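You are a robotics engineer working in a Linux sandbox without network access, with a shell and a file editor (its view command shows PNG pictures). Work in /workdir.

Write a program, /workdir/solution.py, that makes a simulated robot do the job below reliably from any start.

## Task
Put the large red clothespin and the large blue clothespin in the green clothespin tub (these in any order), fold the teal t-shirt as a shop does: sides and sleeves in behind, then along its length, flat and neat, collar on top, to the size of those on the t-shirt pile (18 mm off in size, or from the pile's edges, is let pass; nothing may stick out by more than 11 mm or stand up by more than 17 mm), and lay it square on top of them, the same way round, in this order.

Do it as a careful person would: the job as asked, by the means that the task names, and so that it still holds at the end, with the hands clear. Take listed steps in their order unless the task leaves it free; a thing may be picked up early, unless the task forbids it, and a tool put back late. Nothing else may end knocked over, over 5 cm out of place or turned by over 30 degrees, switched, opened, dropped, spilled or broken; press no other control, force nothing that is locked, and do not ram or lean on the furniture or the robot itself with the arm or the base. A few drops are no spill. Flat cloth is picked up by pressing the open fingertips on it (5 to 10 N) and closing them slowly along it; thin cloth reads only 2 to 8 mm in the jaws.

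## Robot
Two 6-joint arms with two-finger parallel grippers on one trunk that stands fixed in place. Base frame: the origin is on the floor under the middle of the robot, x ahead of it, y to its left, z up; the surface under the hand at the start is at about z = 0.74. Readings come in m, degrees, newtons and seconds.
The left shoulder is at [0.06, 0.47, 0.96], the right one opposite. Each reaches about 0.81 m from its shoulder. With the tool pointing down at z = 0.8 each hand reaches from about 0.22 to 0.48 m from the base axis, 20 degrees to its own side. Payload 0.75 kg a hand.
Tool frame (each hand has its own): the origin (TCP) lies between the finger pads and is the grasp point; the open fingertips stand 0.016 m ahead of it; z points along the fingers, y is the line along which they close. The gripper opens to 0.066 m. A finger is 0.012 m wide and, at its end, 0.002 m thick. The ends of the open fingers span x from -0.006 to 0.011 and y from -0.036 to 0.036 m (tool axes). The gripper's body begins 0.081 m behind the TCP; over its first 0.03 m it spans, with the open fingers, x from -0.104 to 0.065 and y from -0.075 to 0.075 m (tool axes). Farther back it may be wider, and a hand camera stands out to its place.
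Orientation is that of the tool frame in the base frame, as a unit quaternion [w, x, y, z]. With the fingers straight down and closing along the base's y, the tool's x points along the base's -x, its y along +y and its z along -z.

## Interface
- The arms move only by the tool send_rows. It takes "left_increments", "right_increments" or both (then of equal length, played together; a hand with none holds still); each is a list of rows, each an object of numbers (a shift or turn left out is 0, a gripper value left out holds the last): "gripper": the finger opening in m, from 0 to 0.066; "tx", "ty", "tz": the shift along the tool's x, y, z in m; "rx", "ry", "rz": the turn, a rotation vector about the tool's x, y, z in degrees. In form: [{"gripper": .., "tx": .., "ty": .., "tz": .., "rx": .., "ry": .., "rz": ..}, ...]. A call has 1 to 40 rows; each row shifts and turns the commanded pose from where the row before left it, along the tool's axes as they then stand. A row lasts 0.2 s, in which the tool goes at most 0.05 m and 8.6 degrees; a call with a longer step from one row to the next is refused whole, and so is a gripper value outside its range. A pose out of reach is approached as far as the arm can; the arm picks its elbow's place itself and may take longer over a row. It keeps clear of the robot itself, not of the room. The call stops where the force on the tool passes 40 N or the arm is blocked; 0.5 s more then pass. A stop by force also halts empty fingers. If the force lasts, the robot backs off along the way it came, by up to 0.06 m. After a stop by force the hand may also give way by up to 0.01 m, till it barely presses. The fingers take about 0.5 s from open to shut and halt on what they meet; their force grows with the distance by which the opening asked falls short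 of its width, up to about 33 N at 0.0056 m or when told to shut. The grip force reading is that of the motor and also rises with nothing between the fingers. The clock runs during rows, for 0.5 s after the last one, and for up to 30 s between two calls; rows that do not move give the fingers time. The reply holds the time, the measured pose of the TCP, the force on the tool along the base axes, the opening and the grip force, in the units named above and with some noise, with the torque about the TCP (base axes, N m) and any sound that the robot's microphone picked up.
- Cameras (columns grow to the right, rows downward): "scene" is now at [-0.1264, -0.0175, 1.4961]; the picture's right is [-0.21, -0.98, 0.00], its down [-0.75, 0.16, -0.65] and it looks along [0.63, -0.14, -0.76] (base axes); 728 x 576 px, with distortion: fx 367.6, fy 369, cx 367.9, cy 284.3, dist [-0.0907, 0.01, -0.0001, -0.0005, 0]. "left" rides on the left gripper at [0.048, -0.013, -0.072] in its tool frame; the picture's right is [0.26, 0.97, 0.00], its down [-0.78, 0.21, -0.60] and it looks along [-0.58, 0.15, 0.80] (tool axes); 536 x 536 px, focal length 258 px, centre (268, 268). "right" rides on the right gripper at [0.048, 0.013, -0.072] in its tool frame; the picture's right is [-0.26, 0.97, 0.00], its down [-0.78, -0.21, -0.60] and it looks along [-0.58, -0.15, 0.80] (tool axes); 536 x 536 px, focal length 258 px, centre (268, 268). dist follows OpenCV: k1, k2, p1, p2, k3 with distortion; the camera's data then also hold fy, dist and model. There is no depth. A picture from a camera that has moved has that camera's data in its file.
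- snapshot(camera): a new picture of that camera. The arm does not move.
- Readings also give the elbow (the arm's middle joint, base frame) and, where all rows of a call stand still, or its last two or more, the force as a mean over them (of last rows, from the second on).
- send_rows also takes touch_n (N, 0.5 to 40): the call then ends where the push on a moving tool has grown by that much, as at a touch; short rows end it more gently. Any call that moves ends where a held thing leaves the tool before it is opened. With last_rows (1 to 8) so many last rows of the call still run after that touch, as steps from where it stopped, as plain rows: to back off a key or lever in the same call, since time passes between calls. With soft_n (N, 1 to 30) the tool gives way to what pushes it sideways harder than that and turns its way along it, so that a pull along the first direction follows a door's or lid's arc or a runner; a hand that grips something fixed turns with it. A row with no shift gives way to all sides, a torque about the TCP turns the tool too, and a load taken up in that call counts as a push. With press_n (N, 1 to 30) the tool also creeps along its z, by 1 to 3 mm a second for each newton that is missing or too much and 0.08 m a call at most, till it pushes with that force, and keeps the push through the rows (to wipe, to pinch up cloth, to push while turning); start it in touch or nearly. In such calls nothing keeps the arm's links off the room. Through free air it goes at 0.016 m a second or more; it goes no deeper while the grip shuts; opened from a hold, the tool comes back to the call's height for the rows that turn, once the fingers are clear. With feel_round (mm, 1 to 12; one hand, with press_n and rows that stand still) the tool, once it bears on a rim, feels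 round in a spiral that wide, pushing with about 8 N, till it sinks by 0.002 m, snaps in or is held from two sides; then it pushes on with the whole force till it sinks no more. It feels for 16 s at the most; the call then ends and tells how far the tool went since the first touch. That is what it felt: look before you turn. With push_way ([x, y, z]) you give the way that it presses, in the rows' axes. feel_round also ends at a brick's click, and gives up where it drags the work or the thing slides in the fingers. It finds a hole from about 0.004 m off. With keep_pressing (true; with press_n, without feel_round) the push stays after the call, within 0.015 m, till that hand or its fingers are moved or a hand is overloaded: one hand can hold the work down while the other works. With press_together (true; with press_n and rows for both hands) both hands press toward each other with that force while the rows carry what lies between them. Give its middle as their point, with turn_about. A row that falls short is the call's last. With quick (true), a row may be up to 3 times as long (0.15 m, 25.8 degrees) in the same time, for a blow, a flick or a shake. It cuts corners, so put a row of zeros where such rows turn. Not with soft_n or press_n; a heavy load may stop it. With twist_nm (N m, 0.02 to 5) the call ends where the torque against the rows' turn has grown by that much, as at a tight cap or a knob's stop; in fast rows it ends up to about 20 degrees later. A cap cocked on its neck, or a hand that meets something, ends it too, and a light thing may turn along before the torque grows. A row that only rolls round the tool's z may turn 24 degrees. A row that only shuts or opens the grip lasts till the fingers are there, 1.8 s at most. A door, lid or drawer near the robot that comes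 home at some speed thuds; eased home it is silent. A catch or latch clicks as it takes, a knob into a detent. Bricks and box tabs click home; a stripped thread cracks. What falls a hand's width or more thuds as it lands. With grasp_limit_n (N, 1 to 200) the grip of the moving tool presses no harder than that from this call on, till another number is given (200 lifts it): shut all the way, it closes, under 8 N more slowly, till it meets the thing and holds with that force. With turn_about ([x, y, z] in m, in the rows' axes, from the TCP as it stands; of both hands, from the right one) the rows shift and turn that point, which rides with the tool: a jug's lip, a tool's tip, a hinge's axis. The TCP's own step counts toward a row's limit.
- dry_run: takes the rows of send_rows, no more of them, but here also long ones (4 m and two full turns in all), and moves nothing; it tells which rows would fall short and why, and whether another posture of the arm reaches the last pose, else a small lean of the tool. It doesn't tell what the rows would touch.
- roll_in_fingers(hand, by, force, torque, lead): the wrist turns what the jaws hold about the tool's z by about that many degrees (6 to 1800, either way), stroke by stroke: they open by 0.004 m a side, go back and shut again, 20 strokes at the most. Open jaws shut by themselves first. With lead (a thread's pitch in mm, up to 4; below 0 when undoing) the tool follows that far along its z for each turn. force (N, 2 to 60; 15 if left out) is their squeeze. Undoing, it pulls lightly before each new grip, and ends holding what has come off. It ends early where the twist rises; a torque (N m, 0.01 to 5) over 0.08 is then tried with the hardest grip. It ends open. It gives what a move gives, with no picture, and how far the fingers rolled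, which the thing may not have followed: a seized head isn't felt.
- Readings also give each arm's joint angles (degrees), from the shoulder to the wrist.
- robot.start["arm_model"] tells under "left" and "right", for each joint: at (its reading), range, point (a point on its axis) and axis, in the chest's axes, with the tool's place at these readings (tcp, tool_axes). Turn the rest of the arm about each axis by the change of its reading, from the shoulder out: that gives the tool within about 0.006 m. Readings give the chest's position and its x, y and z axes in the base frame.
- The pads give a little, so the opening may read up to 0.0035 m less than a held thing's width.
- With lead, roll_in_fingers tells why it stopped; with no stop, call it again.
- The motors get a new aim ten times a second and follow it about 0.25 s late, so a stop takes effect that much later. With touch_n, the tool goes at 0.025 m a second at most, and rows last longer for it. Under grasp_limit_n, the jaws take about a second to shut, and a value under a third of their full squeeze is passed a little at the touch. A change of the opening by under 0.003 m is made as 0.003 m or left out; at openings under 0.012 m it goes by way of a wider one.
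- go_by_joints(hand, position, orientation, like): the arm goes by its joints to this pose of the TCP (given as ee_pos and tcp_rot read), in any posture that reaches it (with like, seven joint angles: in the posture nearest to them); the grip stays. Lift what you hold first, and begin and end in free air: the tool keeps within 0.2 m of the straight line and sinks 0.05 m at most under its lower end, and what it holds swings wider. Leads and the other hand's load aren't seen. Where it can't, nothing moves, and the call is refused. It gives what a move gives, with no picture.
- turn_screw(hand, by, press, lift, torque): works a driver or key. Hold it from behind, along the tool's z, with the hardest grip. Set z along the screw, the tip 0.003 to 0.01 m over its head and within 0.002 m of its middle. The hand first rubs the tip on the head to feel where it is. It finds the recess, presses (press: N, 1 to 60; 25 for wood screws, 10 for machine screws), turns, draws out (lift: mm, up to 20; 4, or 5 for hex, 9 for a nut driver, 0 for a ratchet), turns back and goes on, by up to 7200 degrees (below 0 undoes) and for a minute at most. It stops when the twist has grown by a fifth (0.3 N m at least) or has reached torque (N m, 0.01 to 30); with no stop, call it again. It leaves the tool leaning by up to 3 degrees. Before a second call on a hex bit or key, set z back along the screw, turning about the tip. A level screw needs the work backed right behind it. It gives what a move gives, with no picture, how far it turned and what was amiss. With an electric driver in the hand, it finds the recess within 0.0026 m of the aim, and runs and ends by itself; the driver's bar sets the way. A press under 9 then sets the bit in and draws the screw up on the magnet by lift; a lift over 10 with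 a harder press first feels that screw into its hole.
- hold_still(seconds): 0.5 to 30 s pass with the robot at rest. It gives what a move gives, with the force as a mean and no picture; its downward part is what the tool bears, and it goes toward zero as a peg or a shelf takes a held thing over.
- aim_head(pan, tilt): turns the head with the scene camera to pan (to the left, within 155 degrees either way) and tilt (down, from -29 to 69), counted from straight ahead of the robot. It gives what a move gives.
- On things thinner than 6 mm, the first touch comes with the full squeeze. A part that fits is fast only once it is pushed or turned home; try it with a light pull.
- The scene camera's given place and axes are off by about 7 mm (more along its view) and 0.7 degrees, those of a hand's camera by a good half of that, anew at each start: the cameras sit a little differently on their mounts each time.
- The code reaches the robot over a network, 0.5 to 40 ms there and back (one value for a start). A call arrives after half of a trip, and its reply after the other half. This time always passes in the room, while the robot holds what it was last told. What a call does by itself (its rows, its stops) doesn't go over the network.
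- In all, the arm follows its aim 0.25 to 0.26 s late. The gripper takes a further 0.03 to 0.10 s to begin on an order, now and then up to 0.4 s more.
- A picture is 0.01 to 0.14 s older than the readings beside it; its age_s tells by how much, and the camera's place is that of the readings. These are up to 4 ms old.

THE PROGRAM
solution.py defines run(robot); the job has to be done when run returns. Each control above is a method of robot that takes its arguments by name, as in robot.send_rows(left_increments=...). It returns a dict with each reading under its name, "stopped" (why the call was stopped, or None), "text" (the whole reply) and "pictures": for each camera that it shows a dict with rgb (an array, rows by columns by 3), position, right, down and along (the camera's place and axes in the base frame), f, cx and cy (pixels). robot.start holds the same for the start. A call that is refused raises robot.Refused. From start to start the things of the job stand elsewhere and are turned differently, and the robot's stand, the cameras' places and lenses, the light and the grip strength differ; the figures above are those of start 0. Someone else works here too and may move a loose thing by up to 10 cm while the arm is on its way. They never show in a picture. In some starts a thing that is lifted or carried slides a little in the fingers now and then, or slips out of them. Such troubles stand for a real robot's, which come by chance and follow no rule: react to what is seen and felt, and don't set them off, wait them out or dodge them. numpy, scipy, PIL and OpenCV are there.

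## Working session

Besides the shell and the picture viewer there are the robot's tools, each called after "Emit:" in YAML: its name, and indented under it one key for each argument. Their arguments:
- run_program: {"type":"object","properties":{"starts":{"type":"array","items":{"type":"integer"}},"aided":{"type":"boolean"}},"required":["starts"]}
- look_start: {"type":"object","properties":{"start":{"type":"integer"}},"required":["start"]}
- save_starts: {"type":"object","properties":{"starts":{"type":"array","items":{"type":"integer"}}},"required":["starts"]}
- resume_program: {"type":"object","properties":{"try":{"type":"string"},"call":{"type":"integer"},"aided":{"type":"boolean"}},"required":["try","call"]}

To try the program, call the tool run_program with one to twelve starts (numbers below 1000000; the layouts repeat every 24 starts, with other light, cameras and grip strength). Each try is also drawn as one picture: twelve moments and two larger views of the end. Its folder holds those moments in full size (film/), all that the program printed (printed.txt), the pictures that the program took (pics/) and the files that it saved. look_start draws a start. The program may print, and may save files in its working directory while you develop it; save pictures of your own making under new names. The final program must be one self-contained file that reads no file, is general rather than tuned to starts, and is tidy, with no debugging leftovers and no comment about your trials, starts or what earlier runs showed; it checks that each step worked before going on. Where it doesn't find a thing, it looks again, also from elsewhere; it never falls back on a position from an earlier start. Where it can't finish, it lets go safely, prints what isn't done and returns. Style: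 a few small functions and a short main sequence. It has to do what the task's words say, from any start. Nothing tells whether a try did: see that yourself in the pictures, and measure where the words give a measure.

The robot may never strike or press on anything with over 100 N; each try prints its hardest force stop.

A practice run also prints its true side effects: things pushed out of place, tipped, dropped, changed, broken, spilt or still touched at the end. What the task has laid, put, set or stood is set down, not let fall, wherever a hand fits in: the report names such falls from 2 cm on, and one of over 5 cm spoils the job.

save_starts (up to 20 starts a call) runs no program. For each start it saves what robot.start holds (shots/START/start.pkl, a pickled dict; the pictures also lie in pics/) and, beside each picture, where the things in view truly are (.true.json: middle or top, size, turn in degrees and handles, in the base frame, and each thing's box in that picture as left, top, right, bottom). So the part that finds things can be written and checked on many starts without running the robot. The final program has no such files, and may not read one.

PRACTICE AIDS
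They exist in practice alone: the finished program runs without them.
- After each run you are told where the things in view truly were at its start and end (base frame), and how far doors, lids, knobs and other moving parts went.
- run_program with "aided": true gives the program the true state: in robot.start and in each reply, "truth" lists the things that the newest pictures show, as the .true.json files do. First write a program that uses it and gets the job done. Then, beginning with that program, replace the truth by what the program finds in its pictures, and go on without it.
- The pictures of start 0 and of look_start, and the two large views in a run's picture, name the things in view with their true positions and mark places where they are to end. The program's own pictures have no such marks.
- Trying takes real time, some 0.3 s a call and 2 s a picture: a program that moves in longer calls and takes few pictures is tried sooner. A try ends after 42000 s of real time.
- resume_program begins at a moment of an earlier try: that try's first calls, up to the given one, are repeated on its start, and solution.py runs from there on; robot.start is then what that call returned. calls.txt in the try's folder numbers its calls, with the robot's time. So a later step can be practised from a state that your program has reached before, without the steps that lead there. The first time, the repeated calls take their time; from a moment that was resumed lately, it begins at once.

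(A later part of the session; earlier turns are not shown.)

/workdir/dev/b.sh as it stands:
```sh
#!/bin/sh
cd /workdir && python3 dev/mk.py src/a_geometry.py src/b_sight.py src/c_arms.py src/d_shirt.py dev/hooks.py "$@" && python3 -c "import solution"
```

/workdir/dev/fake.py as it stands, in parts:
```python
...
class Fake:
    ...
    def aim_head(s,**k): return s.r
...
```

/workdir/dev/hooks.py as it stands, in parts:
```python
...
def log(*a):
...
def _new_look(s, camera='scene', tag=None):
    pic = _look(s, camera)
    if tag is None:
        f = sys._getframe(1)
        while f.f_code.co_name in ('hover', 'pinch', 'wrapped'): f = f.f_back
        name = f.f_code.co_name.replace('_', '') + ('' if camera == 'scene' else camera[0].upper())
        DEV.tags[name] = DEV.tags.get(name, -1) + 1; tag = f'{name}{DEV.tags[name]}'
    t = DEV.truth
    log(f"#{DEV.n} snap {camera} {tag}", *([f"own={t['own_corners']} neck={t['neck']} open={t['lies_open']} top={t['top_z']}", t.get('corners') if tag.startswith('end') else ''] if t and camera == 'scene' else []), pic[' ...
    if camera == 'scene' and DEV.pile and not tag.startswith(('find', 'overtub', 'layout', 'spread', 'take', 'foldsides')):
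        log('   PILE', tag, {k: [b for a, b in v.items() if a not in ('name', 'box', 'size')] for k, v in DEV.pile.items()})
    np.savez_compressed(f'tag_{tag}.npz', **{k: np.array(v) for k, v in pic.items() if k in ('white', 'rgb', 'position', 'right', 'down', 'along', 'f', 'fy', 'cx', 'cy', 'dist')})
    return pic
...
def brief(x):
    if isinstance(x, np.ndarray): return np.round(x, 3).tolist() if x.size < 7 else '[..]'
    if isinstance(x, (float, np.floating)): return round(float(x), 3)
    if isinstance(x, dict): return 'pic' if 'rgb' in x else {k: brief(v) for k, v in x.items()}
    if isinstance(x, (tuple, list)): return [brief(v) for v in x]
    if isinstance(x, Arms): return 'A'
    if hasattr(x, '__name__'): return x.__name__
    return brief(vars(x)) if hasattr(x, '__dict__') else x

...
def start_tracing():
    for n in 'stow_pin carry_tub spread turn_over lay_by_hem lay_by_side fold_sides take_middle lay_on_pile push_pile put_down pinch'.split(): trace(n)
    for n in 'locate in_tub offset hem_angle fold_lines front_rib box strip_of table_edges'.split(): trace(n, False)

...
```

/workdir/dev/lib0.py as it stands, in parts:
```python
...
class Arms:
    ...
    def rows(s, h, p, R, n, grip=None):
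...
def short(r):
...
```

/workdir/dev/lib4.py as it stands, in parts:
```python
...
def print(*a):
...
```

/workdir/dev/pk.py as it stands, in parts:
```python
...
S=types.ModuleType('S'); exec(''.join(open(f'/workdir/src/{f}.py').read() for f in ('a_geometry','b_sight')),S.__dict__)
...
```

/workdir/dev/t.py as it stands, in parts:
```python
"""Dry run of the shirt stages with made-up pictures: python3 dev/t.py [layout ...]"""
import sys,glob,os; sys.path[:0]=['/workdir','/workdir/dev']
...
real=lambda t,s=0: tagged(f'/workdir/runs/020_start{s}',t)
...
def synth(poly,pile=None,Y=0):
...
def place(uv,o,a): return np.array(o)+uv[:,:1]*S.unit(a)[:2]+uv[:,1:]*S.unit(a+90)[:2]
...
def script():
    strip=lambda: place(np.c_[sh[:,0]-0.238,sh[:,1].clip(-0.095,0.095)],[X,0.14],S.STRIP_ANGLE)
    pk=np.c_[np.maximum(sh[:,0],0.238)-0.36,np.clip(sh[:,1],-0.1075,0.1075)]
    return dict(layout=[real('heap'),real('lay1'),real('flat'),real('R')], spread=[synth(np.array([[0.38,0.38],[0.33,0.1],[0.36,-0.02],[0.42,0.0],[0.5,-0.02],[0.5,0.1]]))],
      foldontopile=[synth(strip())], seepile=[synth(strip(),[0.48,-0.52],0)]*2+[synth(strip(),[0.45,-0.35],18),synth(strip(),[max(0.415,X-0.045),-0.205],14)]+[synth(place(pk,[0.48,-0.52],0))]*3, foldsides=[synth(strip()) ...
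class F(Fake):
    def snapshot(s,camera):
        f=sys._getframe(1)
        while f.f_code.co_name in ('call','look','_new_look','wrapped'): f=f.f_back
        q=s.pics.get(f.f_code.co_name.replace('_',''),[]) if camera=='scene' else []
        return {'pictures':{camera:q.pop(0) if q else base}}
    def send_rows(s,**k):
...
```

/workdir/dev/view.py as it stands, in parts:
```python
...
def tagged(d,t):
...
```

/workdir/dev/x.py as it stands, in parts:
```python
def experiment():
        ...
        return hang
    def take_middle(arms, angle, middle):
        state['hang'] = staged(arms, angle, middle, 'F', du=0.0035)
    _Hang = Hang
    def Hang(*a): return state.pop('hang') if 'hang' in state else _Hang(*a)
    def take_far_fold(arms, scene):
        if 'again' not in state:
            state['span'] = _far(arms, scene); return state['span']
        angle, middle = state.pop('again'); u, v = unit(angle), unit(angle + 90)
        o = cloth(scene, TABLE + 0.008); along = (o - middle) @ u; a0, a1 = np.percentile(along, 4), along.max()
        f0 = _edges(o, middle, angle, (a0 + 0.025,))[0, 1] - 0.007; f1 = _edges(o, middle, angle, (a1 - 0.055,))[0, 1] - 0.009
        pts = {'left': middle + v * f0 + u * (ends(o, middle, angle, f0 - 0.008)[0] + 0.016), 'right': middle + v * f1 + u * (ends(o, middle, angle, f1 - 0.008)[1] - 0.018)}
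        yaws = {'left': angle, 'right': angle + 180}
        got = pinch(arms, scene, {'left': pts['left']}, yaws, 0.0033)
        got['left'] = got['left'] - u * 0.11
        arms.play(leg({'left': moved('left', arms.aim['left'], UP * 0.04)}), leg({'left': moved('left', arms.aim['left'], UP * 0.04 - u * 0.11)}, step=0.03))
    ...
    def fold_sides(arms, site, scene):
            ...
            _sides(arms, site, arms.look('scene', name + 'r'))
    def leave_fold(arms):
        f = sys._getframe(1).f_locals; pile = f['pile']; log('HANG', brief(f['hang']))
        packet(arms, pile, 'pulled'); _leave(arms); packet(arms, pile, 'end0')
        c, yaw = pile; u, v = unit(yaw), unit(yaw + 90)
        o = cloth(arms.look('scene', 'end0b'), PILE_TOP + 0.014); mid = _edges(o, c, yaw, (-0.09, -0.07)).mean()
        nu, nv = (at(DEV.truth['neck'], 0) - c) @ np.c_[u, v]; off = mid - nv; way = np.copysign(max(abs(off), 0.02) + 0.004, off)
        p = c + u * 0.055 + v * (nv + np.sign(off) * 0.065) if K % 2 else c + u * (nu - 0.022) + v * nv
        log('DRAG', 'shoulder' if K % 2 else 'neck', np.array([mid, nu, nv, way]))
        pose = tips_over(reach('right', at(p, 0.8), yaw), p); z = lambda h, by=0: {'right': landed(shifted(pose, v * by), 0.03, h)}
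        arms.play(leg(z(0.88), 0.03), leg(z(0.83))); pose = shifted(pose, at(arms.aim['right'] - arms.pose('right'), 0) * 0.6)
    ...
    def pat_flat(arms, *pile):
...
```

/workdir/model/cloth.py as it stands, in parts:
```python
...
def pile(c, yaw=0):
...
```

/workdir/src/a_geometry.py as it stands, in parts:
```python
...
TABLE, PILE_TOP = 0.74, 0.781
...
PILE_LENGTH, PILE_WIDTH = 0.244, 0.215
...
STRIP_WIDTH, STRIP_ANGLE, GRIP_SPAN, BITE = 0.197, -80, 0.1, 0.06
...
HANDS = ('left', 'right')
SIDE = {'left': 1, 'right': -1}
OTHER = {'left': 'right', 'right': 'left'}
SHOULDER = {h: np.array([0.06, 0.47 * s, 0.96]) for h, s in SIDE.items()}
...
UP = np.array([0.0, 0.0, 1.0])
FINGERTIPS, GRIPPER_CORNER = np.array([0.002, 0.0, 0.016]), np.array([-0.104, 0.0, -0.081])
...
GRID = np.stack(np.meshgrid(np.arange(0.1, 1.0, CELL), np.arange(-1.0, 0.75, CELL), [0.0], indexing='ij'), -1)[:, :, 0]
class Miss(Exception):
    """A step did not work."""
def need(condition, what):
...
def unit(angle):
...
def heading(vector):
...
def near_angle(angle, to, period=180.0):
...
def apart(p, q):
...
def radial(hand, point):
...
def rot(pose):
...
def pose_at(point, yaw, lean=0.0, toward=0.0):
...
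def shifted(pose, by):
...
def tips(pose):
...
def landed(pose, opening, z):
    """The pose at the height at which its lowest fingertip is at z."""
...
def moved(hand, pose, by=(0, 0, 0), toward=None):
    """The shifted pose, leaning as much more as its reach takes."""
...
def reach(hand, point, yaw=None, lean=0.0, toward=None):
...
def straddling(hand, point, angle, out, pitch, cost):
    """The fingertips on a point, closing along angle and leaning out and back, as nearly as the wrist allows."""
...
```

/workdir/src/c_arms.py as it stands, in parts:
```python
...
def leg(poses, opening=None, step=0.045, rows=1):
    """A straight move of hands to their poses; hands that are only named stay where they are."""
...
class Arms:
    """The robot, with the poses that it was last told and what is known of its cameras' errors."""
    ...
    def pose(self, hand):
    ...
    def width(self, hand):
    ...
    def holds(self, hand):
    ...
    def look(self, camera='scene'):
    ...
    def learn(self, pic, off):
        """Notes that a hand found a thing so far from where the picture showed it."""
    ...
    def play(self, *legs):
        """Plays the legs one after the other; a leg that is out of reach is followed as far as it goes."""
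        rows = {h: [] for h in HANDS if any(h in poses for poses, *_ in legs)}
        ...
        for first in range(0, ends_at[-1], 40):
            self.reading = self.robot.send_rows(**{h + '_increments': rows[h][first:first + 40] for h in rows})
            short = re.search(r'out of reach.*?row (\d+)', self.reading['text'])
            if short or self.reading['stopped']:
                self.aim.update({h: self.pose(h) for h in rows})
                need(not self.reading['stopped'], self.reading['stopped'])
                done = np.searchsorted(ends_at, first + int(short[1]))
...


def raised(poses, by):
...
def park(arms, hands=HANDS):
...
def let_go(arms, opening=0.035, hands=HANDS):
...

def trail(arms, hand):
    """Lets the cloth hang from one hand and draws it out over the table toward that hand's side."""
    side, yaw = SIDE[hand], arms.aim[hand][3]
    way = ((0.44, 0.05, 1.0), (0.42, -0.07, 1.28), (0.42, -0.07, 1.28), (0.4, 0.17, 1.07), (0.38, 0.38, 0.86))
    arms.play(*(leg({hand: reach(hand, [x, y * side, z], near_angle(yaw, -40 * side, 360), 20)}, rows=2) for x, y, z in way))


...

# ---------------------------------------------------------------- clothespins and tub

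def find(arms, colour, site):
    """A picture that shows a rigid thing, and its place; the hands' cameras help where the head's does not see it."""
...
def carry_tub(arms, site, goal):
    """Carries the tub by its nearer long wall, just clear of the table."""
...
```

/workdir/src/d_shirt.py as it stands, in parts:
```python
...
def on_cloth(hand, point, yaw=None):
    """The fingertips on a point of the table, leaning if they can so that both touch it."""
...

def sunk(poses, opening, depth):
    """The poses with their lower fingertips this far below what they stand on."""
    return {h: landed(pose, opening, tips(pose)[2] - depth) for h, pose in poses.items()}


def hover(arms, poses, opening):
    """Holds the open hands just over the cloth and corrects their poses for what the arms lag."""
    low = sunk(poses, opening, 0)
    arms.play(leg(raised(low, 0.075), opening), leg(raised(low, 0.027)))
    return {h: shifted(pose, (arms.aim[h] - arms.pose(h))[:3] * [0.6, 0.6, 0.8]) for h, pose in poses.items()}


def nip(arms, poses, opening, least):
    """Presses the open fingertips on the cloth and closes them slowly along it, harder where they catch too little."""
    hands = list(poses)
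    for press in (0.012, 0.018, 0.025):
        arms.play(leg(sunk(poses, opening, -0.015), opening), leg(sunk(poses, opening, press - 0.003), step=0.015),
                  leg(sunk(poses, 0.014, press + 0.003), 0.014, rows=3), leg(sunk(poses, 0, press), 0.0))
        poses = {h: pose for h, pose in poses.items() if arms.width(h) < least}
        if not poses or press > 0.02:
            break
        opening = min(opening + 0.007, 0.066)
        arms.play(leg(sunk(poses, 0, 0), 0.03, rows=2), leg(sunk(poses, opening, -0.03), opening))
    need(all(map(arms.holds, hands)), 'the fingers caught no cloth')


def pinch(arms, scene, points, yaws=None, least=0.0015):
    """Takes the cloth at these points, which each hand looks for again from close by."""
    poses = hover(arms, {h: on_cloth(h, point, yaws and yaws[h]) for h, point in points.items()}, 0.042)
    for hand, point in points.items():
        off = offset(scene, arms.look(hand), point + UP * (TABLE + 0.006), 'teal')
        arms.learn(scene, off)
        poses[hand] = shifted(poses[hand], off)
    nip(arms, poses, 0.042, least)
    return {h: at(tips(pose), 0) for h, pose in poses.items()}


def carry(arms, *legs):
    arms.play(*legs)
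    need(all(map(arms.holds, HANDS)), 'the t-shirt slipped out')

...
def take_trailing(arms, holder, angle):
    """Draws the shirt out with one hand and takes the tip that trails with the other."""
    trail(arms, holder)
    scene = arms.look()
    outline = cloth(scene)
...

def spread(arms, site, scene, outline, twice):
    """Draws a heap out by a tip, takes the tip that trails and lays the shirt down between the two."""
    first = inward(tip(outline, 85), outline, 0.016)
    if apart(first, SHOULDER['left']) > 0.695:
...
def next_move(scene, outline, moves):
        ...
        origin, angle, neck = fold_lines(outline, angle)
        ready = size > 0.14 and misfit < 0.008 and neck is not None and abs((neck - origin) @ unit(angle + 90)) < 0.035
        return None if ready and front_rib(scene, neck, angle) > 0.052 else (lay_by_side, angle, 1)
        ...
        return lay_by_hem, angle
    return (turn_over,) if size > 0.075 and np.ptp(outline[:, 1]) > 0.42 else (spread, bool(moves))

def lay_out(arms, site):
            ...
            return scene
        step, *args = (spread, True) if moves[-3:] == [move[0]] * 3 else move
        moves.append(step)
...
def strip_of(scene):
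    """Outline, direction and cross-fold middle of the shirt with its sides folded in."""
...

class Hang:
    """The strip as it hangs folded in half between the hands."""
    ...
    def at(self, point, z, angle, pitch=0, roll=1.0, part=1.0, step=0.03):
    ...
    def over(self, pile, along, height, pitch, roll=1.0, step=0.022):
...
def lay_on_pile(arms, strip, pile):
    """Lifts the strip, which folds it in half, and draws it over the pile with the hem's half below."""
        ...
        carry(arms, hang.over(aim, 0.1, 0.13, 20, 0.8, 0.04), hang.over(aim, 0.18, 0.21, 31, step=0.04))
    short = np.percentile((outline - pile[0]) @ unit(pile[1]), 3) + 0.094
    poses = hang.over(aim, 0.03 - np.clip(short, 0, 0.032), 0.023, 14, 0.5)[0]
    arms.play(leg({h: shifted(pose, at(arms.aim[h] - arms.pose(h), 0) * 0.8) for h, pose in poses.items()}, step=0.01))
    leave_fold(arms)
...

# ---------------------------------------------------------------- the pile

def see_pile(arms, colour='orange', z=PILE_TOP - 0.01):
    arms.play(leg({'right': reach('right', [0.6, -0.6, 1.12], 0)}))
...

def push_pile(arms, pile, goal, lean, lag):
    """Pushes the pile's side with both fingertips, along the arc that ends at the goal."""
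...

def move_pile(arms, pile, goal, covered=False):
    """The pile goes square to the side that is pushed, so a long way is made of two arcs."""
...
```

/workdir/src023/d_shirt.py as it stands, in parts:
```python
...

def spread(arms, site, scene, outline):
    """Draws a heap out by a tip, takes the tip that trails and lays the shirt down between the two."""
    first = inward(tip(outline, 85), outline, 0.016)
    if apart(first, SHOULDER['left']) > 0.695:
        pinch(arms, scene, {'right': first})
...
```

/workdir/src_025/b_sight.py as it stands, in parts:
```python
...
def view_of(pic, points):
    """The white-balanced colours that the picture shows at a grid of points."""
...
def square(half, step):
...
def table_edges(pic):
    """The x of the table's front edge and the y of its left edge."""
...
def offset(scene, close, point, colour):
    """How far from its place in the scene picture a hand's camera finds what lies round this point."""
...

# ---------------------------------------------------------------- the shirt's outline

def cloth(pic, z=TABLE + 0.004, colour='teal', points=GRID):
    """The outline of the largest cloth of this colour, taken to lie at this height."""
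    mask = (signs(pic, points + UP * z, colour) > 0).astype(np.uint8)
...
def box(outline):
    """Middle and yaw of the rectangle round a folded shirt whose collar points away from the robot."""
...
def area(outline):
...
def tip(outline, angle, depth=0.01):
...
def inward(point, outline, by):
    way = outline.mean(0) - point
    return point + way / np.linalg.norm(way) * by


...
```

View /tmp/m.png

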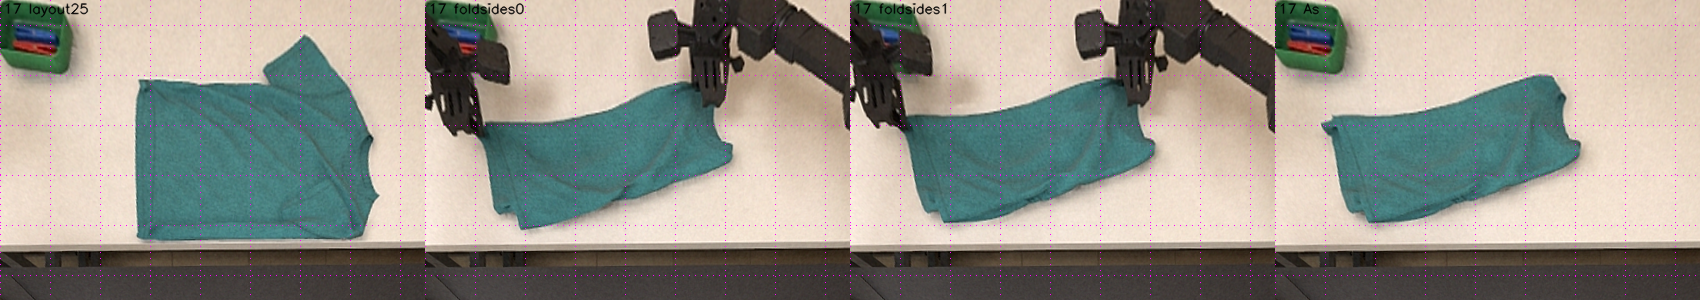

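```bash
cd /workdir && cat > /tmp/q1.py <<'EOF'
import sys,glob,re,ast; sys.path[:0]=['/workdir','/workdir/dev']
import numpy as np, solution as S
from view import tagged
W={}
for f in sorted(glob.glob('runs/026_start*/log.txt')):
    for l in open(f):
        if l.startswith('STAGE') and l.split()[1][1]=='c':
            d=ast.literal_eval(l.split(None,2)[2]); W.setdefault(l.split()[1][0],[]).append((d['left']['w'],d['right']['w']))
for k,v in W.items(): print(k,(np.array(v)*1e4).astype(int).tolist())
for d in sorted(glob.glob('runs/026_start*')):
    out=[]
    for f in sorted(glob.glob(d+'/tag_seepile*.npz')):
        p=tagged(d,f.split('tag_')[1][:-4]); r=[]
        for c,z in (('orange',S.PILE_TOP-0.01),('teal',S.PILE_TOP+0.012)):
            try: r.append(round(S.area(S.cloth(p,z,c,S.GRID[S.GRID[:,0,0]<0.85][:,S.GRID[0,:,1]<0.05])),3))
            except S.Miss: r.append(None)
        out.append(tuple(r))
    print(d,out)
EOF
python3 /tmp/q1.py; cat dev/pk.py; cat dev/true.py; cat dev/view.py
```

```text
A [[65, 57], [67, 77], [71, 68], [72, 68], [64, 57], [47, 65], [72, 64], [84, 63], [66, 56], [66, 59], [49, 84], [67, 81]]
F [[65, 55], [68, 65], [76, 68], [72, 67], [67, 75], [64, 83], [62, 64], [46, 57]]
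B [[78, 85], [76, 68], [67, 72], [65, 59], [64, 63], [64, 64], [68, 62], [61, 57], [70, 65]]
C [[65, 71], [61, 84], [78, 85], [61, 67], [53, 61]]
D [[68, 61], [62, 77], [80, 61]]
runs/026_start0 [(0.043, 0.034)]
runs/026_start1 [(0.046, 0.036), (0.046, 0.024), (0.045, 0.024), (0.044, 0.024), (None, 0.047), (None, 0.049)]
runs/026_start10 [(0.044, 0.023), (0.044, 0.025), (0.043, 0.025), (0.043, 0.025), (None, 0.047), (0.001, 0.047)]
runs/026_start15 [(0.047, 0.023), (0.047, 0.023), (0.046, 0.023), (0.046, 0.023), (None, 0.047), (0.003, 0.047)]
runs/026_start16 [(0.042, 0.034), (0.042, 0.023), (0.041, 0.023), (0.042, 0.023), (0.001, 0.05), (0.001, 0.051)]
runs/026_start17 [(0.043, 0.029)]
runs/026_start23 [(0.043, 0.031), (0.043, 0.022), (0.044, 0.022), (0.043, 0.022), (None, 0.043), (0.001, 0.043)]
runs/026_start3 [(0.043, 0.032), (0.043, 0.021), (0.043, 0.021), (0.043, 0.021), (None, 0.047), (None, 0.047)]
runs/026_start4 [(0.041, 0.034)]
runs/026_start5 [(0.043, 0.035), (0.043, 0.024), (0.044, 0.024), (0.043, 0.024), (0.001, 0.043), (0.002, 0.043)]
runs/026_start6 [(0.043, 0.034), (0.043, 0.021), (0.042, 0.021), (0.042, 0.021), (0.042, 0.02), (0.001, 0.046), (0.001, 0.047), (0.001, 0.048)]
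runs/026_start7 [(0.044, 0.035)]
"""pk.py run starts tags: packets in the pile's frame (last seen pile pose before the lay)"""
import sys,re; sys.path.insert(0,'/workdir/dev')
from view import *
import types
S=types.ModuleType('S'); exec(''.join(open(f'/workdir/src/{f}.py').read() for f in ('a_geometry','b_sight')),S.__dict__)
run=sys.argv[1]; starts=sys.argv[2].split(','); tags=sys.argv[3].split(','); res=float(os.environ.get('RES',0.0014)); half=int(0.165/res)
if starts==['all']: starts=sorted([d.split('start')[-1] for d in glob.glob(f'/workdir/runs/{run}_start*')],key=int)
ims=[]
for s in starts:
    d=f'/workdir/runs/{run}_start{s}'; log=open(d+'/log.txt').read()
    if '>> lay_on_pile' not in log: continue
    for t in tags:
        p=tagged(d,t); im=np.zeros((2*half+1,2*half+1,3),np.uint8)
        if p is not None:
            i=log.index(f'snap scene {t} '); c,yaw=eval(re.findall(r'<< box (.*)',log[:i])[-1]); m=re.search(r'top=(\S+)',log[i:log.index('\n',i)])
            g=S.square(half,res); pts=S.at(c,0.795)-g[...,:1]*S.unit(yaw)-g[...,1:2]*S.unit(yaw+90)
            im=np.clip(S.view_of(p,pts)*250,0,255).astype(np.uint8)[:,:,::-1].copy()
            a,b=int(0.122/res),int(0.1075/res)
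            for y in (-a,a): im[half+y,half-b:half+b:4]=(255,0,255)
            for x in (-b,b): im[half-a:half+a:4,half+x]=(255,0,255)
            cv2.putText(im,f'{s} {t} {m and m[1]}',(2,13),0,0.45,(0,0,200),1,cv2.LINE_AA)
        ims.append(im)
cols=int(os.environ.get('COLS',0)) or len(tags)
while len(ims)%cols: ims.append(np.zeros_like(ims[0]))
cv2.imwrite('/tmp/m.png',np.vstack([np.hstack(ims[k:k+cols]) for k in range(0,len(ims),cols)]))
"""true.py run tag..: the packet's true corners in the orange shirt's true frame"""
import sys,re,glob,numpy as np
run=sys.argv[1]
U=lambda a:np.array([np.cos(np.radians(a)),np.sin(np.radians(a))])
for tag in sys.argv[2:]:
  rows=[]
  for s in sorted([int(d.split('start')[-1]) for d in glob.glob(f'/workdir/runs/{run}_start*')]):
    L=open(f'/workdir/runs/{run}_start{s}/log.txt').read()
    m=re.search(rf'snap scene {tag} own=(\[\[.*?\]\]) neck=(\[.*?\]) open=\S+ top=(\S+) (\[\[.*?\]\])',L)
    if not m: continue
    P=eval(re.search(rf'PILE {tag} (.*)',L)[1]); c=np.array(P['orange'][0][:2]); a=P['orange'][1]+90
    F=lambda p:np.round((np.array(p)[...,:2]-c)@np.c_[U(a),U(a+90)]*1000).astype(int)
    b=eval(re.findall(r'<< box (.*)',L[:m.start()])[-1])
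    k=F(eval(m[4])); k=k[np.argsort(np.arctan2(k[:,1],k[:,0]))]
    print(tag,s,'corners',k.tolist(),'hem',F(eval(m[1]))[:2].tolist(),'neck',F(eval(m[2])),'top',m[3],'| seen',F(b[0]),round(b[1]-a,1),'yellow',F(P['yellow'][0]) if 'yellow' in P else '')
"""view.py run starts tags [x0 x1 y0 y1 res z]: top views of tagged pictures, one row a start"""
import sys, glob, os; sys.path.insert(0,'/workdir/dev')
from cam import *
def tagged(d,t):
    f=f'{d}/tag_{t}.npz'
    if not os.path.exists(f): return None
    return {k:(v if v.ndim else float(v)) for k,v in np.load(f).items()}
def panel(d,t,box):
    x0,x1,y0,y1,res,z=box; raw=t.startswith('@'); p=tagged(d,t.lstrip('@'))
    H,W=len(np.arange(x1,x0,-res)),len(np.arange(y1,y0,-res))
    if p is None: return np.zeros((H,W,3),np.uint8)
    if raw:
        im=p['rgb']
        if im.shape[1]>600: im=im[20:450,150:650]
        im=cv2.resize(im,(W,H),interpolation=cv2.INTER_AREA)
    else:
        im=ortho(p,z,x0,x1,y0,y1,res)
        for x in np.arange(-1,1.01,0.1):
            r=int(round((x1-x)/res)); c=int(round((y1-x)/res))
            if 0<=r<H: im[r,::6]=(255,0,255)
            if 0<=c<W: im[::6,c]=(255,0,255)
    im=im.copy(); cv2.putText(im,d.split('start')[-1]+' '+t,(3,13),0,0.45,(0,0,0),1,cv2.LINE_AA)
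    return im[:,:,::-1]
if __name__=='__main__':
    run=sys.argv[1]; starts=sys.argv[2].split(','); tags=sys.argv[3].split(',')
    box=[0.2,0.8,-0.33,0.33,0.0025,0.745]; cols=int(os.environ.get('COLS',0))
    for k,v in enumerate(sys.argv[4:]): box[k]=float(v)
    if starts==['all']: starts=sorted([d.split('start')[-1] for d in glob.glob(f'/workdir/runs/{run}_start*')],key=int)
    ims=[panel(f'/workdir/runs/{run}_start{s}',t,box) for s in starts for t in tags]
    cols=cols or len(tags)
    while len(ims)%cols: ims.append(np.zeros_like(ims[0]))
    cv2.imwrite('/tmp/m.png',np.vstack([np.hstack(ims[k:k+cols]) for k in range(0,len(ims),cols)]))
```

```bash
cd /workdir && cp -r src src_026 && cp dev/x.py dev/x026.py && cat > /tmp/edit1.py <<'EOF'
import re
def sub(f,a,b):
    s=open(f).read(); assert s.count(a)==1,(f,a,s.count(a)); open(f,'w').write(s.replace(a,b))
def between(f,a,b,new):
    s=open(f).read(); i=s.index(a); j=s.index(b,i) if b else len(s); open(f,'w').write(s[:i]+new+s[j:])
B,C,D='src/b_sight.py','src/c_arms.py','src/d_shirt.py'
sub(B,'''    return point + way / np.linalg.norm(way) * by
''','''    return point + way / np.linalg.norm(way, axis=-1, keepdims=True) * by
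''')
sub(B,'''

# ---------------------------------------------------------------- the shirt's outline
''','''

def tips_aside(pic, middle, angle, opening):
    """How far along this angle from their given middle a camera sees the two dark stalks of open fingertips."""
    cells = square(60, 0.001)[38:103]
    light = np.minimum(view_of(pic, middle + cells[..., :1] * UP + cells[..., 1:2] * unit(angle)).max(2), 0.4)
    stalks = (np.minimum(light[:, :-10], light[:, 10:]) - light[:, 5:-5]).clip(0).sum(0, keepdims=True)
    stalks, gap = cv2.GaussianBlur(stalks, (0, 0), 2)[0], round(opening * 1000) + 2
    score = stalks[:-gap] + stalks[gap:]
    return (score.argmax() - (len(score) - 1) / 2) / 1000


# ---------------------------------------------------------------- the shirt's outline
''')
between(C,'def trail(','# ---------------------------------------------------------------- clothespins','''def dangle(arms, hand, *way):
    """Leads the cloth that hangs from one hand through these points."""
    yaw = near_angle(arms.aim[hand][3], -40 * SIDE[hand], 360)
    arms.play(*(leg({hand: reach(hand, point, yaw, 20)}, rows=2) for point in way))


def lower_in_heap(arms, hand):
    y = 0.14 + 0.04 * SIDE[hand]
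    dangle(arms, hand, [0.44, 0.05, 1.0], [0.45, y, 1.25], [0.45, y, 1.25], [0.45, y, 0.8])


def put_down(arms):
    """After a miss: lowers whatever is still held, lets go and clears the view."""
    holding = [h for h in HANDS if arms.holds(h)]
    with suppress(Miss):
        if len(holding) == 1 and arms.aim[holding[0]][2] > 0.87:
            let_go(arms, hands=[OTHER[holding[0]]])
            lower_in_heap(arms, holding[0])
        if holding:
            arms.play(leg({h: moved(h, arms.aim[h], UP * min(0, 0.765 - arms.aim[h][2])) for h in holding}, step=0.02))
    with suppress(Miss):
        let_go(arms)


def attempt(arms, tries, step, *args):
    for tries_left in reversed(range(tries)):
        try:
            return step(arms, *args)
        except Miss:
            put_down(arms)
            if not tries_left:
                raise


''')
between(D,'def sunk(','def carry(','''def sunk(poses, opening, depth):
    """The poses with their lower fingertips this far below what they stand on."""
    return {h: landed(pose, opening, tips(pose)[2] - depth) for h, pose in poses.items()}


def pressed(poses, opening, depth, slant):
    """Sunk poses that allow for the arm: it is stiffer near its shoulder, and pressing makes the fingertips creep away from it."""
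    def press(hand, pose):
        down = depth * min(1, apart(pose, SHOULDER[hand]) / 0.46) ** 1.5
        return landed(shifted(pose, -unit(radial(hand, pose)) * slant * down), opening, tips(pose)[2] - down)

    return {h: press(h, pose) for h, pose in poses.items()}


def hover(arms, poses, opening):
    """Holds the open hands just over the cloth and corrects their poses for what the arms lag."""
    low = sunk(poses, opening, 0)
    arms.play(leg(raised(low, 0.075), opening), leg(raised(low, 0.027)))
    return {h: shifted(pose, (arms.aim[h] - arms.pose(h))[:3] * [0.6, 0.6, 0.8]) for h, pose in poses.items()}


def nip(arms, poses, opening, least, slant=0.0):
    """Presses the open fingertips on the cloth and closes them slowly along it, harder where they catch too little."""
    hands = list(poses)
    for depth in (0.012, 0.018, 0.025):
        arms.play(leg(sunk(poses, opening, -0.015), opening), leg(sunk(poses, opening, -0.003)),
                  leg(pressed(poses, opening, depth - 0.003, slant), step=0.016),
                  leg(pressed(poses, 0.014, depth + 0.003, slant), 0.014, rows=3), leg(pressed(poses, 0, depth, slant), 0.0))
        poses = {h: pose for h, pose in poses.items() if arms.width(h) < least}
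        if not poses or depth > 0.02:
            break
        opening = min(opening + 0.007, 0.066)
        arms.play(leg(sunk(poses, 0, 0), 0.03, rows=2), leg(sunk(poses, opening, -0.03), opening))
    need(all(map(arms.holds, hands)), 'the fingers caught no cloth')


def within_reach(hand, point, scene):
    """The point, or else the nearest one on the cloth's edge that the hand can reach."""
    outline = cloth(scene, TABLE + 0.004 + point[2]) + UP * point[2]
    points = np.vstack([point, inward(outline, outline, 0.012)])
    points = points[(apart(points.T, SHOULDER[hand]) < 0.715) & (points[:, 0] > 0.275)]
    need(len(points), 'the t-shirt is out of reach')
    return points[apart(points.T, point).argmin()]


def pinch(arms, scene, points, yaws=None, least=0.0015):
    """Takes the cloth at these points, which each hand looks for again from close by."""
    points = {h: within_reach(h, point, scene) for h, point in points.items()}
    need(len(points) == 1 or apart(*points.values()) > 0.16, 'the hands would meet')
    poses = hover(arms, {h: on_cloth(h, point, yaws and yaws[h]) for h, point in points.items()}, 0.042)
    for hand, point in points.items():
        off = offset(scene, arms.look(hand), point + UP * (TABLE + 0.006), 'teal')
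        arms.learn(scene, off)
        poses[hand] = shifted(poses[hand], off)
    nip(arms, poses, 0.042, least)
    return {h: at(tips(pose), 0) for h, pose in poses.items()}


''')
sub(D,'''    trail(arms, holder)
    scene''','''    way = ((0.44, 0.05, 1.0), (0.42, -0.07, 1.28), (0.42, -0.07, 1.28), (0.4, 0.17, 1.07), (0.38, 0.38, 0.86))
    dangle(arms, holder, *([x, y * SIDE[holder], z] for x, y, z in way))
    scene''')
sub(D,'''def spread(arms, site, scene, outline, twice):
    """Draws a heap out by a tip, takes the tip that trails and lays the shirt down between the two."""
''','''def spread(arms, site, scene, outline):
    """Draws a heap out by a tip, takes the tip that trails and lays the shirt down between the two."""
    twice, site.handled = site.handled, True
''')
sub(D,'size > 0.14 and misfit < 0.008 and neck','size > 0.135 and neck')
sub(D,'''(turn_over,) if size > 0.075 and np.ptp(outline[:, 1]) > 0.42 else (spread, bool(moves))''','''(turn_over,) if moves and np.ptp(outline[:, 1]) > 0.42 else (spread,)''')
sub(D,'''(spread, True) if moves[-3:] == [move[0]] * 3 else move''','''(spread,) if moves[-4:] == [move[0]] * 4 else move''')
between(D,'def take_middle(','class Hang','''def take_middle(arms, angle, middle):
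    """Pinches all layers of the strip on its cross fold; the hands lean apart to come close, and line up by seeing each other."""
    u, v = unit(angle), unit(angle + 90)
    for span in np.arange(GRIP_SPAN, 0.14, 0.004):
        poses = {h: straddling(h, at(middle, TABLE) + v * s * span / 2, angle, 38, 0, (1, 5, 5)) for h, s in SIDE.items()}
        if sum(SIDE[h] * (pose[:3] + rot(pose).apply(GRIPPER_CORNER)) for h, pose in poses.items()) @ v > 0.008:
            break
    poses = hover(arms, poses, BITE)
    left, right = (tips_aside(arms.look(OTHER[h]), tips(arms.pose(h)), angle, BITE) for h in HANDS)
    ahead = np.clip((left - right) / 2, -0.018, 0.018) - 0.002
    nip(arms, {h: shifted(pose, -u * SIDE[h] * ahead / 2) for h, pose in poses.items()}, BITE, 0.0056, 0.65)


''')
sub(D,'''    short = np.percentile((outline - pile[0]) @ unit(pile[1]), 3) + 0.094
    poses = hang.over(aim, 0.03 - np.clip(short, 0, 0.032), 0.023, 14, 0.5)[0]
''','''    overhang = np.percentile((outline - pile[0]) @ unit(pile[1]), 92) - 0.114
    poses = hang.over(aim, 0.03 - np.clip(overhang, 0, 0.025), 0.023, 14, 0.5)[0]
''')
sub(D,'''    leave_fold(arms)
    pat_flat(arms, *pile)
''','''    leave_fold(arms)
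    pat_flat(arms, *pile)
    check_edges(arms, *pile)
''')
sub(D,'''# ---------------------------------------------------------------- the pile
''','''def check_edges(arms, middle, yaw):
    outline = cloth(arms.look(), PILE_TOP + 0.014) - middle
    out = np.array([np.percentile(outline @ unit(yaw + turn), 95) for turn in (0, 180, 90, -90)])
    out -= np.repeat([PILE_LENGTH, PILE_WIDTH], 2) / 2
    need(abs(out).max() < 0.03, 'the t-shirt does not lie square on the pile')


# ---------------------------------------------------------------- the pile
''')
between(D,'def see_pile(','def push_pile(','''def see_pile(arms):
    """The outline of the pile's top t-shirt."""
    arms.play(leg({'right': reach('right', [0.6, -0.6, 1.12], 0)}))
    scene = arms.look()
    for colour, z in (('orange', PILE_TOP - 0.01), ('teal', PILE_TOP + 0.012)):
        with suppress(Miss):
            outline = cloth(scene, z, colour, GRID[GRID[:, 0, 0] < 0.85][:, GRID[0, :, 1] < 0.05])
            if 0.036 < area(outline) < 0.06:
                return outline
    raise Miss('the t-shirt pile is not seen')


''')
between(D,'def move_pile(',None,'''def move_pile(arms, site, goal):
    """The pile goes square to the side that is pushed, so a long way is made of two arcs."""
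    for _ in range(5):
        (middle, yaw), stage = site.pile, goal
        way = goal[0] - middle
        if abs(way @ unit(yaw + 90)) < 0.02:
            break
        if np.linalg.norm(way) > 0.19:
            turned = np.clip(2 * near_angle(heading(way) - 90, 0) - (yaw + goal[1]) / 2, -33, 33)
            stage = middle + unit((yaw + turned) / 2 + 90) * way[1] * 0.55, turned
        push_pile(arms, site.pile, stage, *((22, 0.011) if site.covered else (15, 0.003)))
        site.pile = box(see_pile(arms))


def put_pile_back(arms, site):
    if site.pile_home:
        move_pile(arms, site, site.pile_home)
        park(arms, ['right'])
        need(apart(site.pile[0], site.pile_home[0]) < 0.045, 'the pile is not where it stood')


def pull_off(arms, site):
    """Takes a badly laid t-shirt off the pile again."""
    scene = arms.look()
    outline = cloth(scene)
    point = inward(tip(outline, 90), outline, 0.012)
    if apart(point, site.pile[0]) < 0.21:
        point = site.pile[0] + unit(site.pile[1] + 90) * 0.085 + UP * 0.05
    pinch(arms, scene, {'left': point})
    arms.play(leg(raised({'left': arms.aim['left']}, 0.09)))
    lower_in_heap(arms, 'left')
    let_go(arms)
    site.pile, site.covered = box(see_pile(arms)), False


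def fold_onto_pile(arms, site):
    """Folds the shirt and lays it on the pile, which is brought within reach of both hands for that."""
    if site.covered:
        attempt(arms, 3, pull_off, site)
    put_pile_back(arms, site)
    fold_sides(arms, site, lay_out(arms, site))
    strip = strip_of(arms.look())
    site.pile = box(see_pile(arms))
    site.pile_home = site.pile_home or site.pile
    move_pile(arms, site, (at([max(0.408, site.near + 0.115), strip[0][:, 1].min() - 0.108], 0), 17))
    site.covered = True
    lay_on_pile(arms, strip, site.pile)


# ---------------------------------------------------------------- the job

class Site:
    """Where on the table the work is done, and what has become of the shirt, the pile and the tub so far."""

    def __init__(self, arms):
        front, self.left = table_edges(arms.look())
        self.near = max(0.285, front + 0.028)
        self.strip = at([max(0.405, front + 0.165), min(0.14, self.left - 0.26)], 0)
        self.y = np.clip(see_pile(arms)[:, 1].max() + 0.29, 0, 0.06)
        self.handled = self.covered = False
        self.pile = self.pile_home = self.tub_home = None
        park(arms, ['right'])


def stow_pins(arms, site):
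    attempt(arms, 4, stow_pin, site, 'red', -0.014)
    attempt(arms, 4, stow_pin, site, 'blue', 0.014)


def clear_room(arms, site):
    site.tub_home = site.tub_home or find(arms, 'green', site)[1]
    aside = min(0.43, site.left - 0.08)
    carry_tub(arms, site, at([0.83 - 0.4 * aside, aside], 0))


def put_tub_back(arms, site):
    if site.tub_home:
        carry_tub(arms, site, site.tub_home[0])


def done(arms, what, tries, step, *args):
    """Whether a part of the job worked; if it did not, the hands have let go and that is printed."""
    try:
        return attempt(arms, tries, step, *args) or True
    except Miss as trouble:
        print(f'Not done: {what} ({trouble})')


def run(robot):
    arms = Arms(robot)
    robot.aim_head(pan=0, tilt=46)
    park(arms)
    site = done(arms, 'any of the job', 2, Site)
    if site and done(arms, 'the clothespins and the t-shirt', 1, stow_pins, site):
        if done(arms, 'the t-shirt', 3, clear_room, site):
            done(arms, 'the t-shirt', 3, fold_onto_pile, site)
        done(arms, 'putting the pile back', 2, put_pile_back, site)
        done(arms, 'putting the tub back', 3, put_tub_back, site)
''')
sub(C,'''            self.reading = self.robot.send_rows(**{h + '_increments': rows[h][first:first + 40] for h in rows})
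''','''            try:
                self.reading = self.robot.send_rows(**{h + '_increments': rows[h][first:first + 40] for h in rows})
            except self.robot.Refused as refusal:
                self.reading = {**self.reading, 'stopped': f'refused: {refusal}'}
''')
EOF
python3 /tmp/edit1.py && wc -l src/* && grep -n "stopped\|short" src/c_arms.py
```

```text
  153 src/a_geometry.py
  210 src/b_sight.py
  213 src/c_arms.py
  479 src/d_shirt.py
 1055 total
73:                self.reading = {**self.reading, 'stopped': f'refused: {refusal}'}
74:            short = re.search(r'out of reach.*?row (\d+)', self.reading['text'])
75:            if short or self.reading['stopped']:
77:                need(not self.reading['stopped'], self.reading['stopped'])
78:                done = np.searchsorted(ends_at, first + int(short[1]))
```

```bash
cd /workdir && python3 - <<'EOF'
def sub(f,a,b,n=1):
    s=open(f).read(); assert s.count(a)==n,(f,a,s.count(a)); open(f,'w').write(s.replace(a,b))
sub('src/c_arms.py','done = np.searchsorted(ends_at, first + int(short[1]))\n                return self.play(leg(list(legs[done - 1][0]), legs[done - 1][1]), *legs[done:])',
 'played = np.searchsorted(ends_at, first + int(short[1]))\n                return self.play(leg(list(legs[played - 1][0]), legs[played - 1][1]), *legs[played:])')
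sub('dev/hooks.py',"('hover', 'pinch', 'wrapped')","('hover', 'pinch', 'wrapped', '<genexpr>')")
sub('dev/hooks.py',"push_pile put_down pinch'","push_pile put_down pinch pull_off put_pile_back'")
sub('dev/hooks.py',"strip_of table_edges'","strip_of table_edges tips_aside'")
sub('dev/t.py',"('call','look','_new_look','wrapped')","('call','look','_new_look','wrapped','<genexpr>')")
sub('dev/t.py',"init=[real('start')])","checkedges=[synth(place(pk,[0.415,-0.2],14))]*9, init=[real('start')])")
EOF
cat > dev/x.py <<'EOF'

def experiment():
    global attempt, leave_fold, edges, check_edges
    _edges, _leave, _attempt = edges, leave_fold, attempt
    def edges(*a):
        e = _edges(*a); log('   edges', sys._getframe(1).f_code.co_name, (e * 1000).astype(int).tolist()); return e
    def packet(arms, pile, tag):
        o = cloth(arms.look('scene', tag), PILE_TOP + 0.014)
        e = _edges(o, pile[0], pile[1], (-0.1, -0.05, 0, 0.05, 0.085)); f = _edges(o, pile[0], pile[1] - 90, (-0.08, -0.055, 0, 0.055, 0.08))
        log('PACKET', tag, 'R', (e[:, 0] * 1000).astype(int), 'L', (e[:, 1] * 1000).astype(int), 'near', (f[:, 0] * 1000).astype(int), 'far', (f[:, 1] * 1000).astype(int))
    def leave_fold(arms):
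        f = sys._getframe(1).f_locals; pile = f['pile']; log('HANG', brief(f['hang']))
        packet(arms, pile, 'pulled'); _leave(arms); packet(arms, pile, 'end0')
    def check_edges(arms, *pile):
        packet(arms, pile, 'end1'); c, yaw = pile
        with suppress(Miss):
            P = {h: pose_at(at(c + unit(yaw + 90) * s * 0.3, 0.778), yaw - 90 * s, 28, yaw - 90 * s) for h, s in SIDE.items()}
            arms.play(leg({h: moved(h, p, UP * 0.1) for h, p in P.items()}, 0.066), leg({h: moved(h, p) for h, p in P.items()}))
            arms.look('left', 'sideL'); arms.look('right', 'sideR')
            park(arms)
            arms.play(leg({'right': pose_at(at(c - unit(yaw) * 0.0, 0.97), yaw, 35, yaw + 180)})); arms.look('right', 'above')
            park(arms, ['right'])
    def attempt(arms, tries, step, *args):
        return _attempt(arms, 2 if step.__name__ == 'fold_onto_pile' else tries, step, *args)
EOF
sh dev/b.sh dev/x.py && python3 dev/t.py 0 && grep -v "^#" /tmp/dry/log.txt | cut -c1-170 | tail -60
```

```text
WRIST right [ 0.422 -0.207  0.97 ] [ 12. 124.  21.] t 194.6
WRIST right [ 0.422 -0.207  1.005] [ 13. 125.  22.] t 195.3
WRIST right [ 0.422 -0.207  1.04 ] [ 13. 126.  23.] t 195.5
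0 241.1
>> put_pile_back [{'left': 0.514, 'near': 0.285, 'strip': [0.405, 0.14, 0.0], 'y': 0.0, 'handled': False, 'covered': False, 'pile': None, 'pile_home': None, 'tub_home': [
<< hem_angle [-24, 0.025]
>> spread [{'left': 0.514, 'near': 0.285, 'strip': [0.405, 0.14, 0.0], 'y': 0.0, 'handled': False, 'covered': False, 'pile': None, 'pile_home': None, 'tub_home': [[0.0, 0
>> pinch ['pic', {'left': [0.514, -0.043, 0.0]}, {'left': -23.541}]
<< offset [0.0, 0.0, 0.0]
<< pinch {'left': [0.514, -0.043, 0.0]}
>> pinch ['pic', {'right': [0.695, -0.15, 0.0]}]
<< offset [0.0, 0.0, 0.0]
<< pinch {'right': [0.695, -0.15, 0.0]}
<< hem_angle [-168, 0.003]
>> lay_by_hem [{'left': 0.514, 'near': 0.285, 'strip': [0.405, 0.14, 0.0], 'y': 0.0, 'handled': True, 'covered': False, 'pile': None, 'pile_home': None, 'tub_home': [[0.0
>> pinch ['pic', {'left': [0.564, 0.239, 0.0], 'right': [0.624, -0.062, 0.0]}]
<< offset [0.0, 0.0, 0.0]
<< offset [0.0, 0.0, 0.0]
<< pinch {'left': [0.564, 0.239, 0.0], 'right': [0.624, -0.062, 0.0]}
<< hem_angle [-177, 0.003]
>> lay_by_side [{'left': 0.514, 'near': 0.285, 'strip': [0.405, 0.14, 0.0], 'y': 0.0, 'handled': True, 'covered': False, 'pile': None, 'pile_home': None, 'tub_home': [[0.
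>> pinch ['pic', {'left': [0.654, 0.144, 0.0], 'right': [0.288, 0.14, 0.0]}]
<< offset [0.0, 0.0, 0.0]
<< offset [0.0, 0.0, 0.0]
<< pinch {'left': [0.654, 0.144, 0.0], 'right': [0.288, 0.14, 0.0]}
<< hem_angle [-87, 0.004]
<< fold_lines [[0.416, 0.232, 0.0], -86.442, [0.442, -0.245, 0.0]]
<< front_rib 0.081
>> fold_sides [{'left': 0.514, 'near': 0.285, 'strip': [0.405, 0.14, 0.0], 'y': 0.0, 'handled': True, 'covered': False, 'pile': None, 'pile_home': None, 'tub_home': [[0.0
<< hem_angle [-87, 0.004]
<< fold_lines [[0.416, 0.232, 0.0], -86.442, [0.442, -0.245, 0.0]]
>> pinch ['pic', {'left': [0.507, 0.222, 0.0], 'right': [0.537, -0.207, 0.0]}, {'left': -86.442, 'right': 93.558}, 0.003]
<< offset [0.0, 0.0, 0.0]
<< offset [0.0, 0.0, 0.0]
<< pinch {'left': [0.507, 0.222, 0.0], 'right': [0.537, -0.207, 0.0]}
   edges fold_sides [[-98, 96], [-98, 94]]
   edges strip_of [[-96, 96], [-95, 96]]
<< strip_of ['[..]', -80.073, [0.403, 0.131, 0.0]]
<< box [[0.487, -0.527, 0.0], 0.0]
>> push_pile [[[0.487, -0.527, 0.0], 0.0], [[0.457, -0.357, 0.0], 19.831], 15, 0.003]
<< box [[0.459, -0.355, 0.0], 18.232]
>> push_pile [[[0.459, -0.355, 0.0], 18.232], [[0.408, -0.214, 0.0], 17], 15, 0.003]
<< box [[0.422, -0.207, 0.0], 14.036]
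>> lay_on_pile [['[..]', -80.073, [0.403, 0.131, 0.0]], [[0.422, -0.207, 0.0], 14.036]]
>> take_middle [-80.073, [0.403, 0.131, 0.0]]
<< tips_aside -0.024
<< tips_aside -0.024
   edges lay_on_pile [[-72, 127], [-35, 90]]
   edges lay_on_pile [[-72, 127], [-35, 90]]
   edges lay_on_pile [[-72, 127], [-35, 90]]
HANG {'asides': {'left': 0.045, 'right': -0.055}, 'outs': {'left': 29.0, 'right': 43.79}, 'roll': 22, 'wider': 0.013}
PACKET pulled R [-70 -72 -70 -67 -31] L [132 131 132 130  86] near [-151 -151 -151 -151 -151] far [75 66 69 57 44]
PACKET end0 R [-70 -72 -70 -67 -31] L [132 131 132 130  86] near [-151 -151 -151 -151 -151] far [75 66 69 57 44]
PACKET end1 R [-70 -72 -70 -67 -31] L [132 131 132 130  86] near [-151 -151 -151 -151 -151] far [75 66 69 57 44]
>> put_pile_back [{'left': 0.514, 'near': 0.285, 'strip': [0.405, 0.14, 0.0], 'y': 0.0, 'handled': True, 'covered': True, 'pile': [[0.422, -0.207, 0.0], 14.036], 'pile_ho
>> push_pile [[[0.422, -0.207, 0.0], 14.036], [[0.468, -0.377, 0.0], 15.942], 22, 0.011]
<< box [[0.44, -0.486, 0.0], 0.0]
>> push_pile [[[0.44, -0.486, 0.0], 0.0], [[0.487, -0.527, 0.0], 0.0], 22, 0.011]
<< box [[0.44, -0.486, 0.0], 0.0]
>> push_pile [[[0.44, -0.486, 0.0], 0.0], [[0.487, -0.527, 0.0], 0.0], 22, 0.011]
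<< box [[0.44, -0.486, 0.0], 0.0]
>> push_pile [[[0.44, -0.486, 0.0], 0.0], [[0.487, -0.527, 0.0], 0.0], 22, 0.011]
<< box [[0.494, -0.528, 0.0], -1.507]
>> carry_tub [{'left': 0.514, 'near': 0.285, 'strip': [0.405, 0.14, 0.0], 'y': 0.0, 'handled': True, 'covered': True, 'pile': [[0.494, -0.528, 0.0], -1.507], 'pile_home':
```

```bash
cd /workdir && python3 - <<'EOF'
def sub(f,a,b,n=1):
    s=open(f).read(); assert s.count(a)==n,(f,a,s.count(a)); open(f,'w').write(s.replace(a,b))
sub('dev/hooks.py',"    if isinstance(x, Arms): return 'A'\n","    if isinstance(x, Arms): return 'A'\n    if isinstance(x, Site): return 'S'\n")
sub('dev/x.py',"""            arms.play(leg({'right': pose_at(at(c - unit(yaw) * 0.0, 0.97), yaw, 35, yaw + 180)})); arms.look('right', 'above')
            park(arms, ['right'])
""","")
EOF
sh dev/b.sh dev/x.py && python3 dev/t.py 0 && X=0.465 python3 dev/t.py 21
```

```text
0 236.9
21 266.5
```

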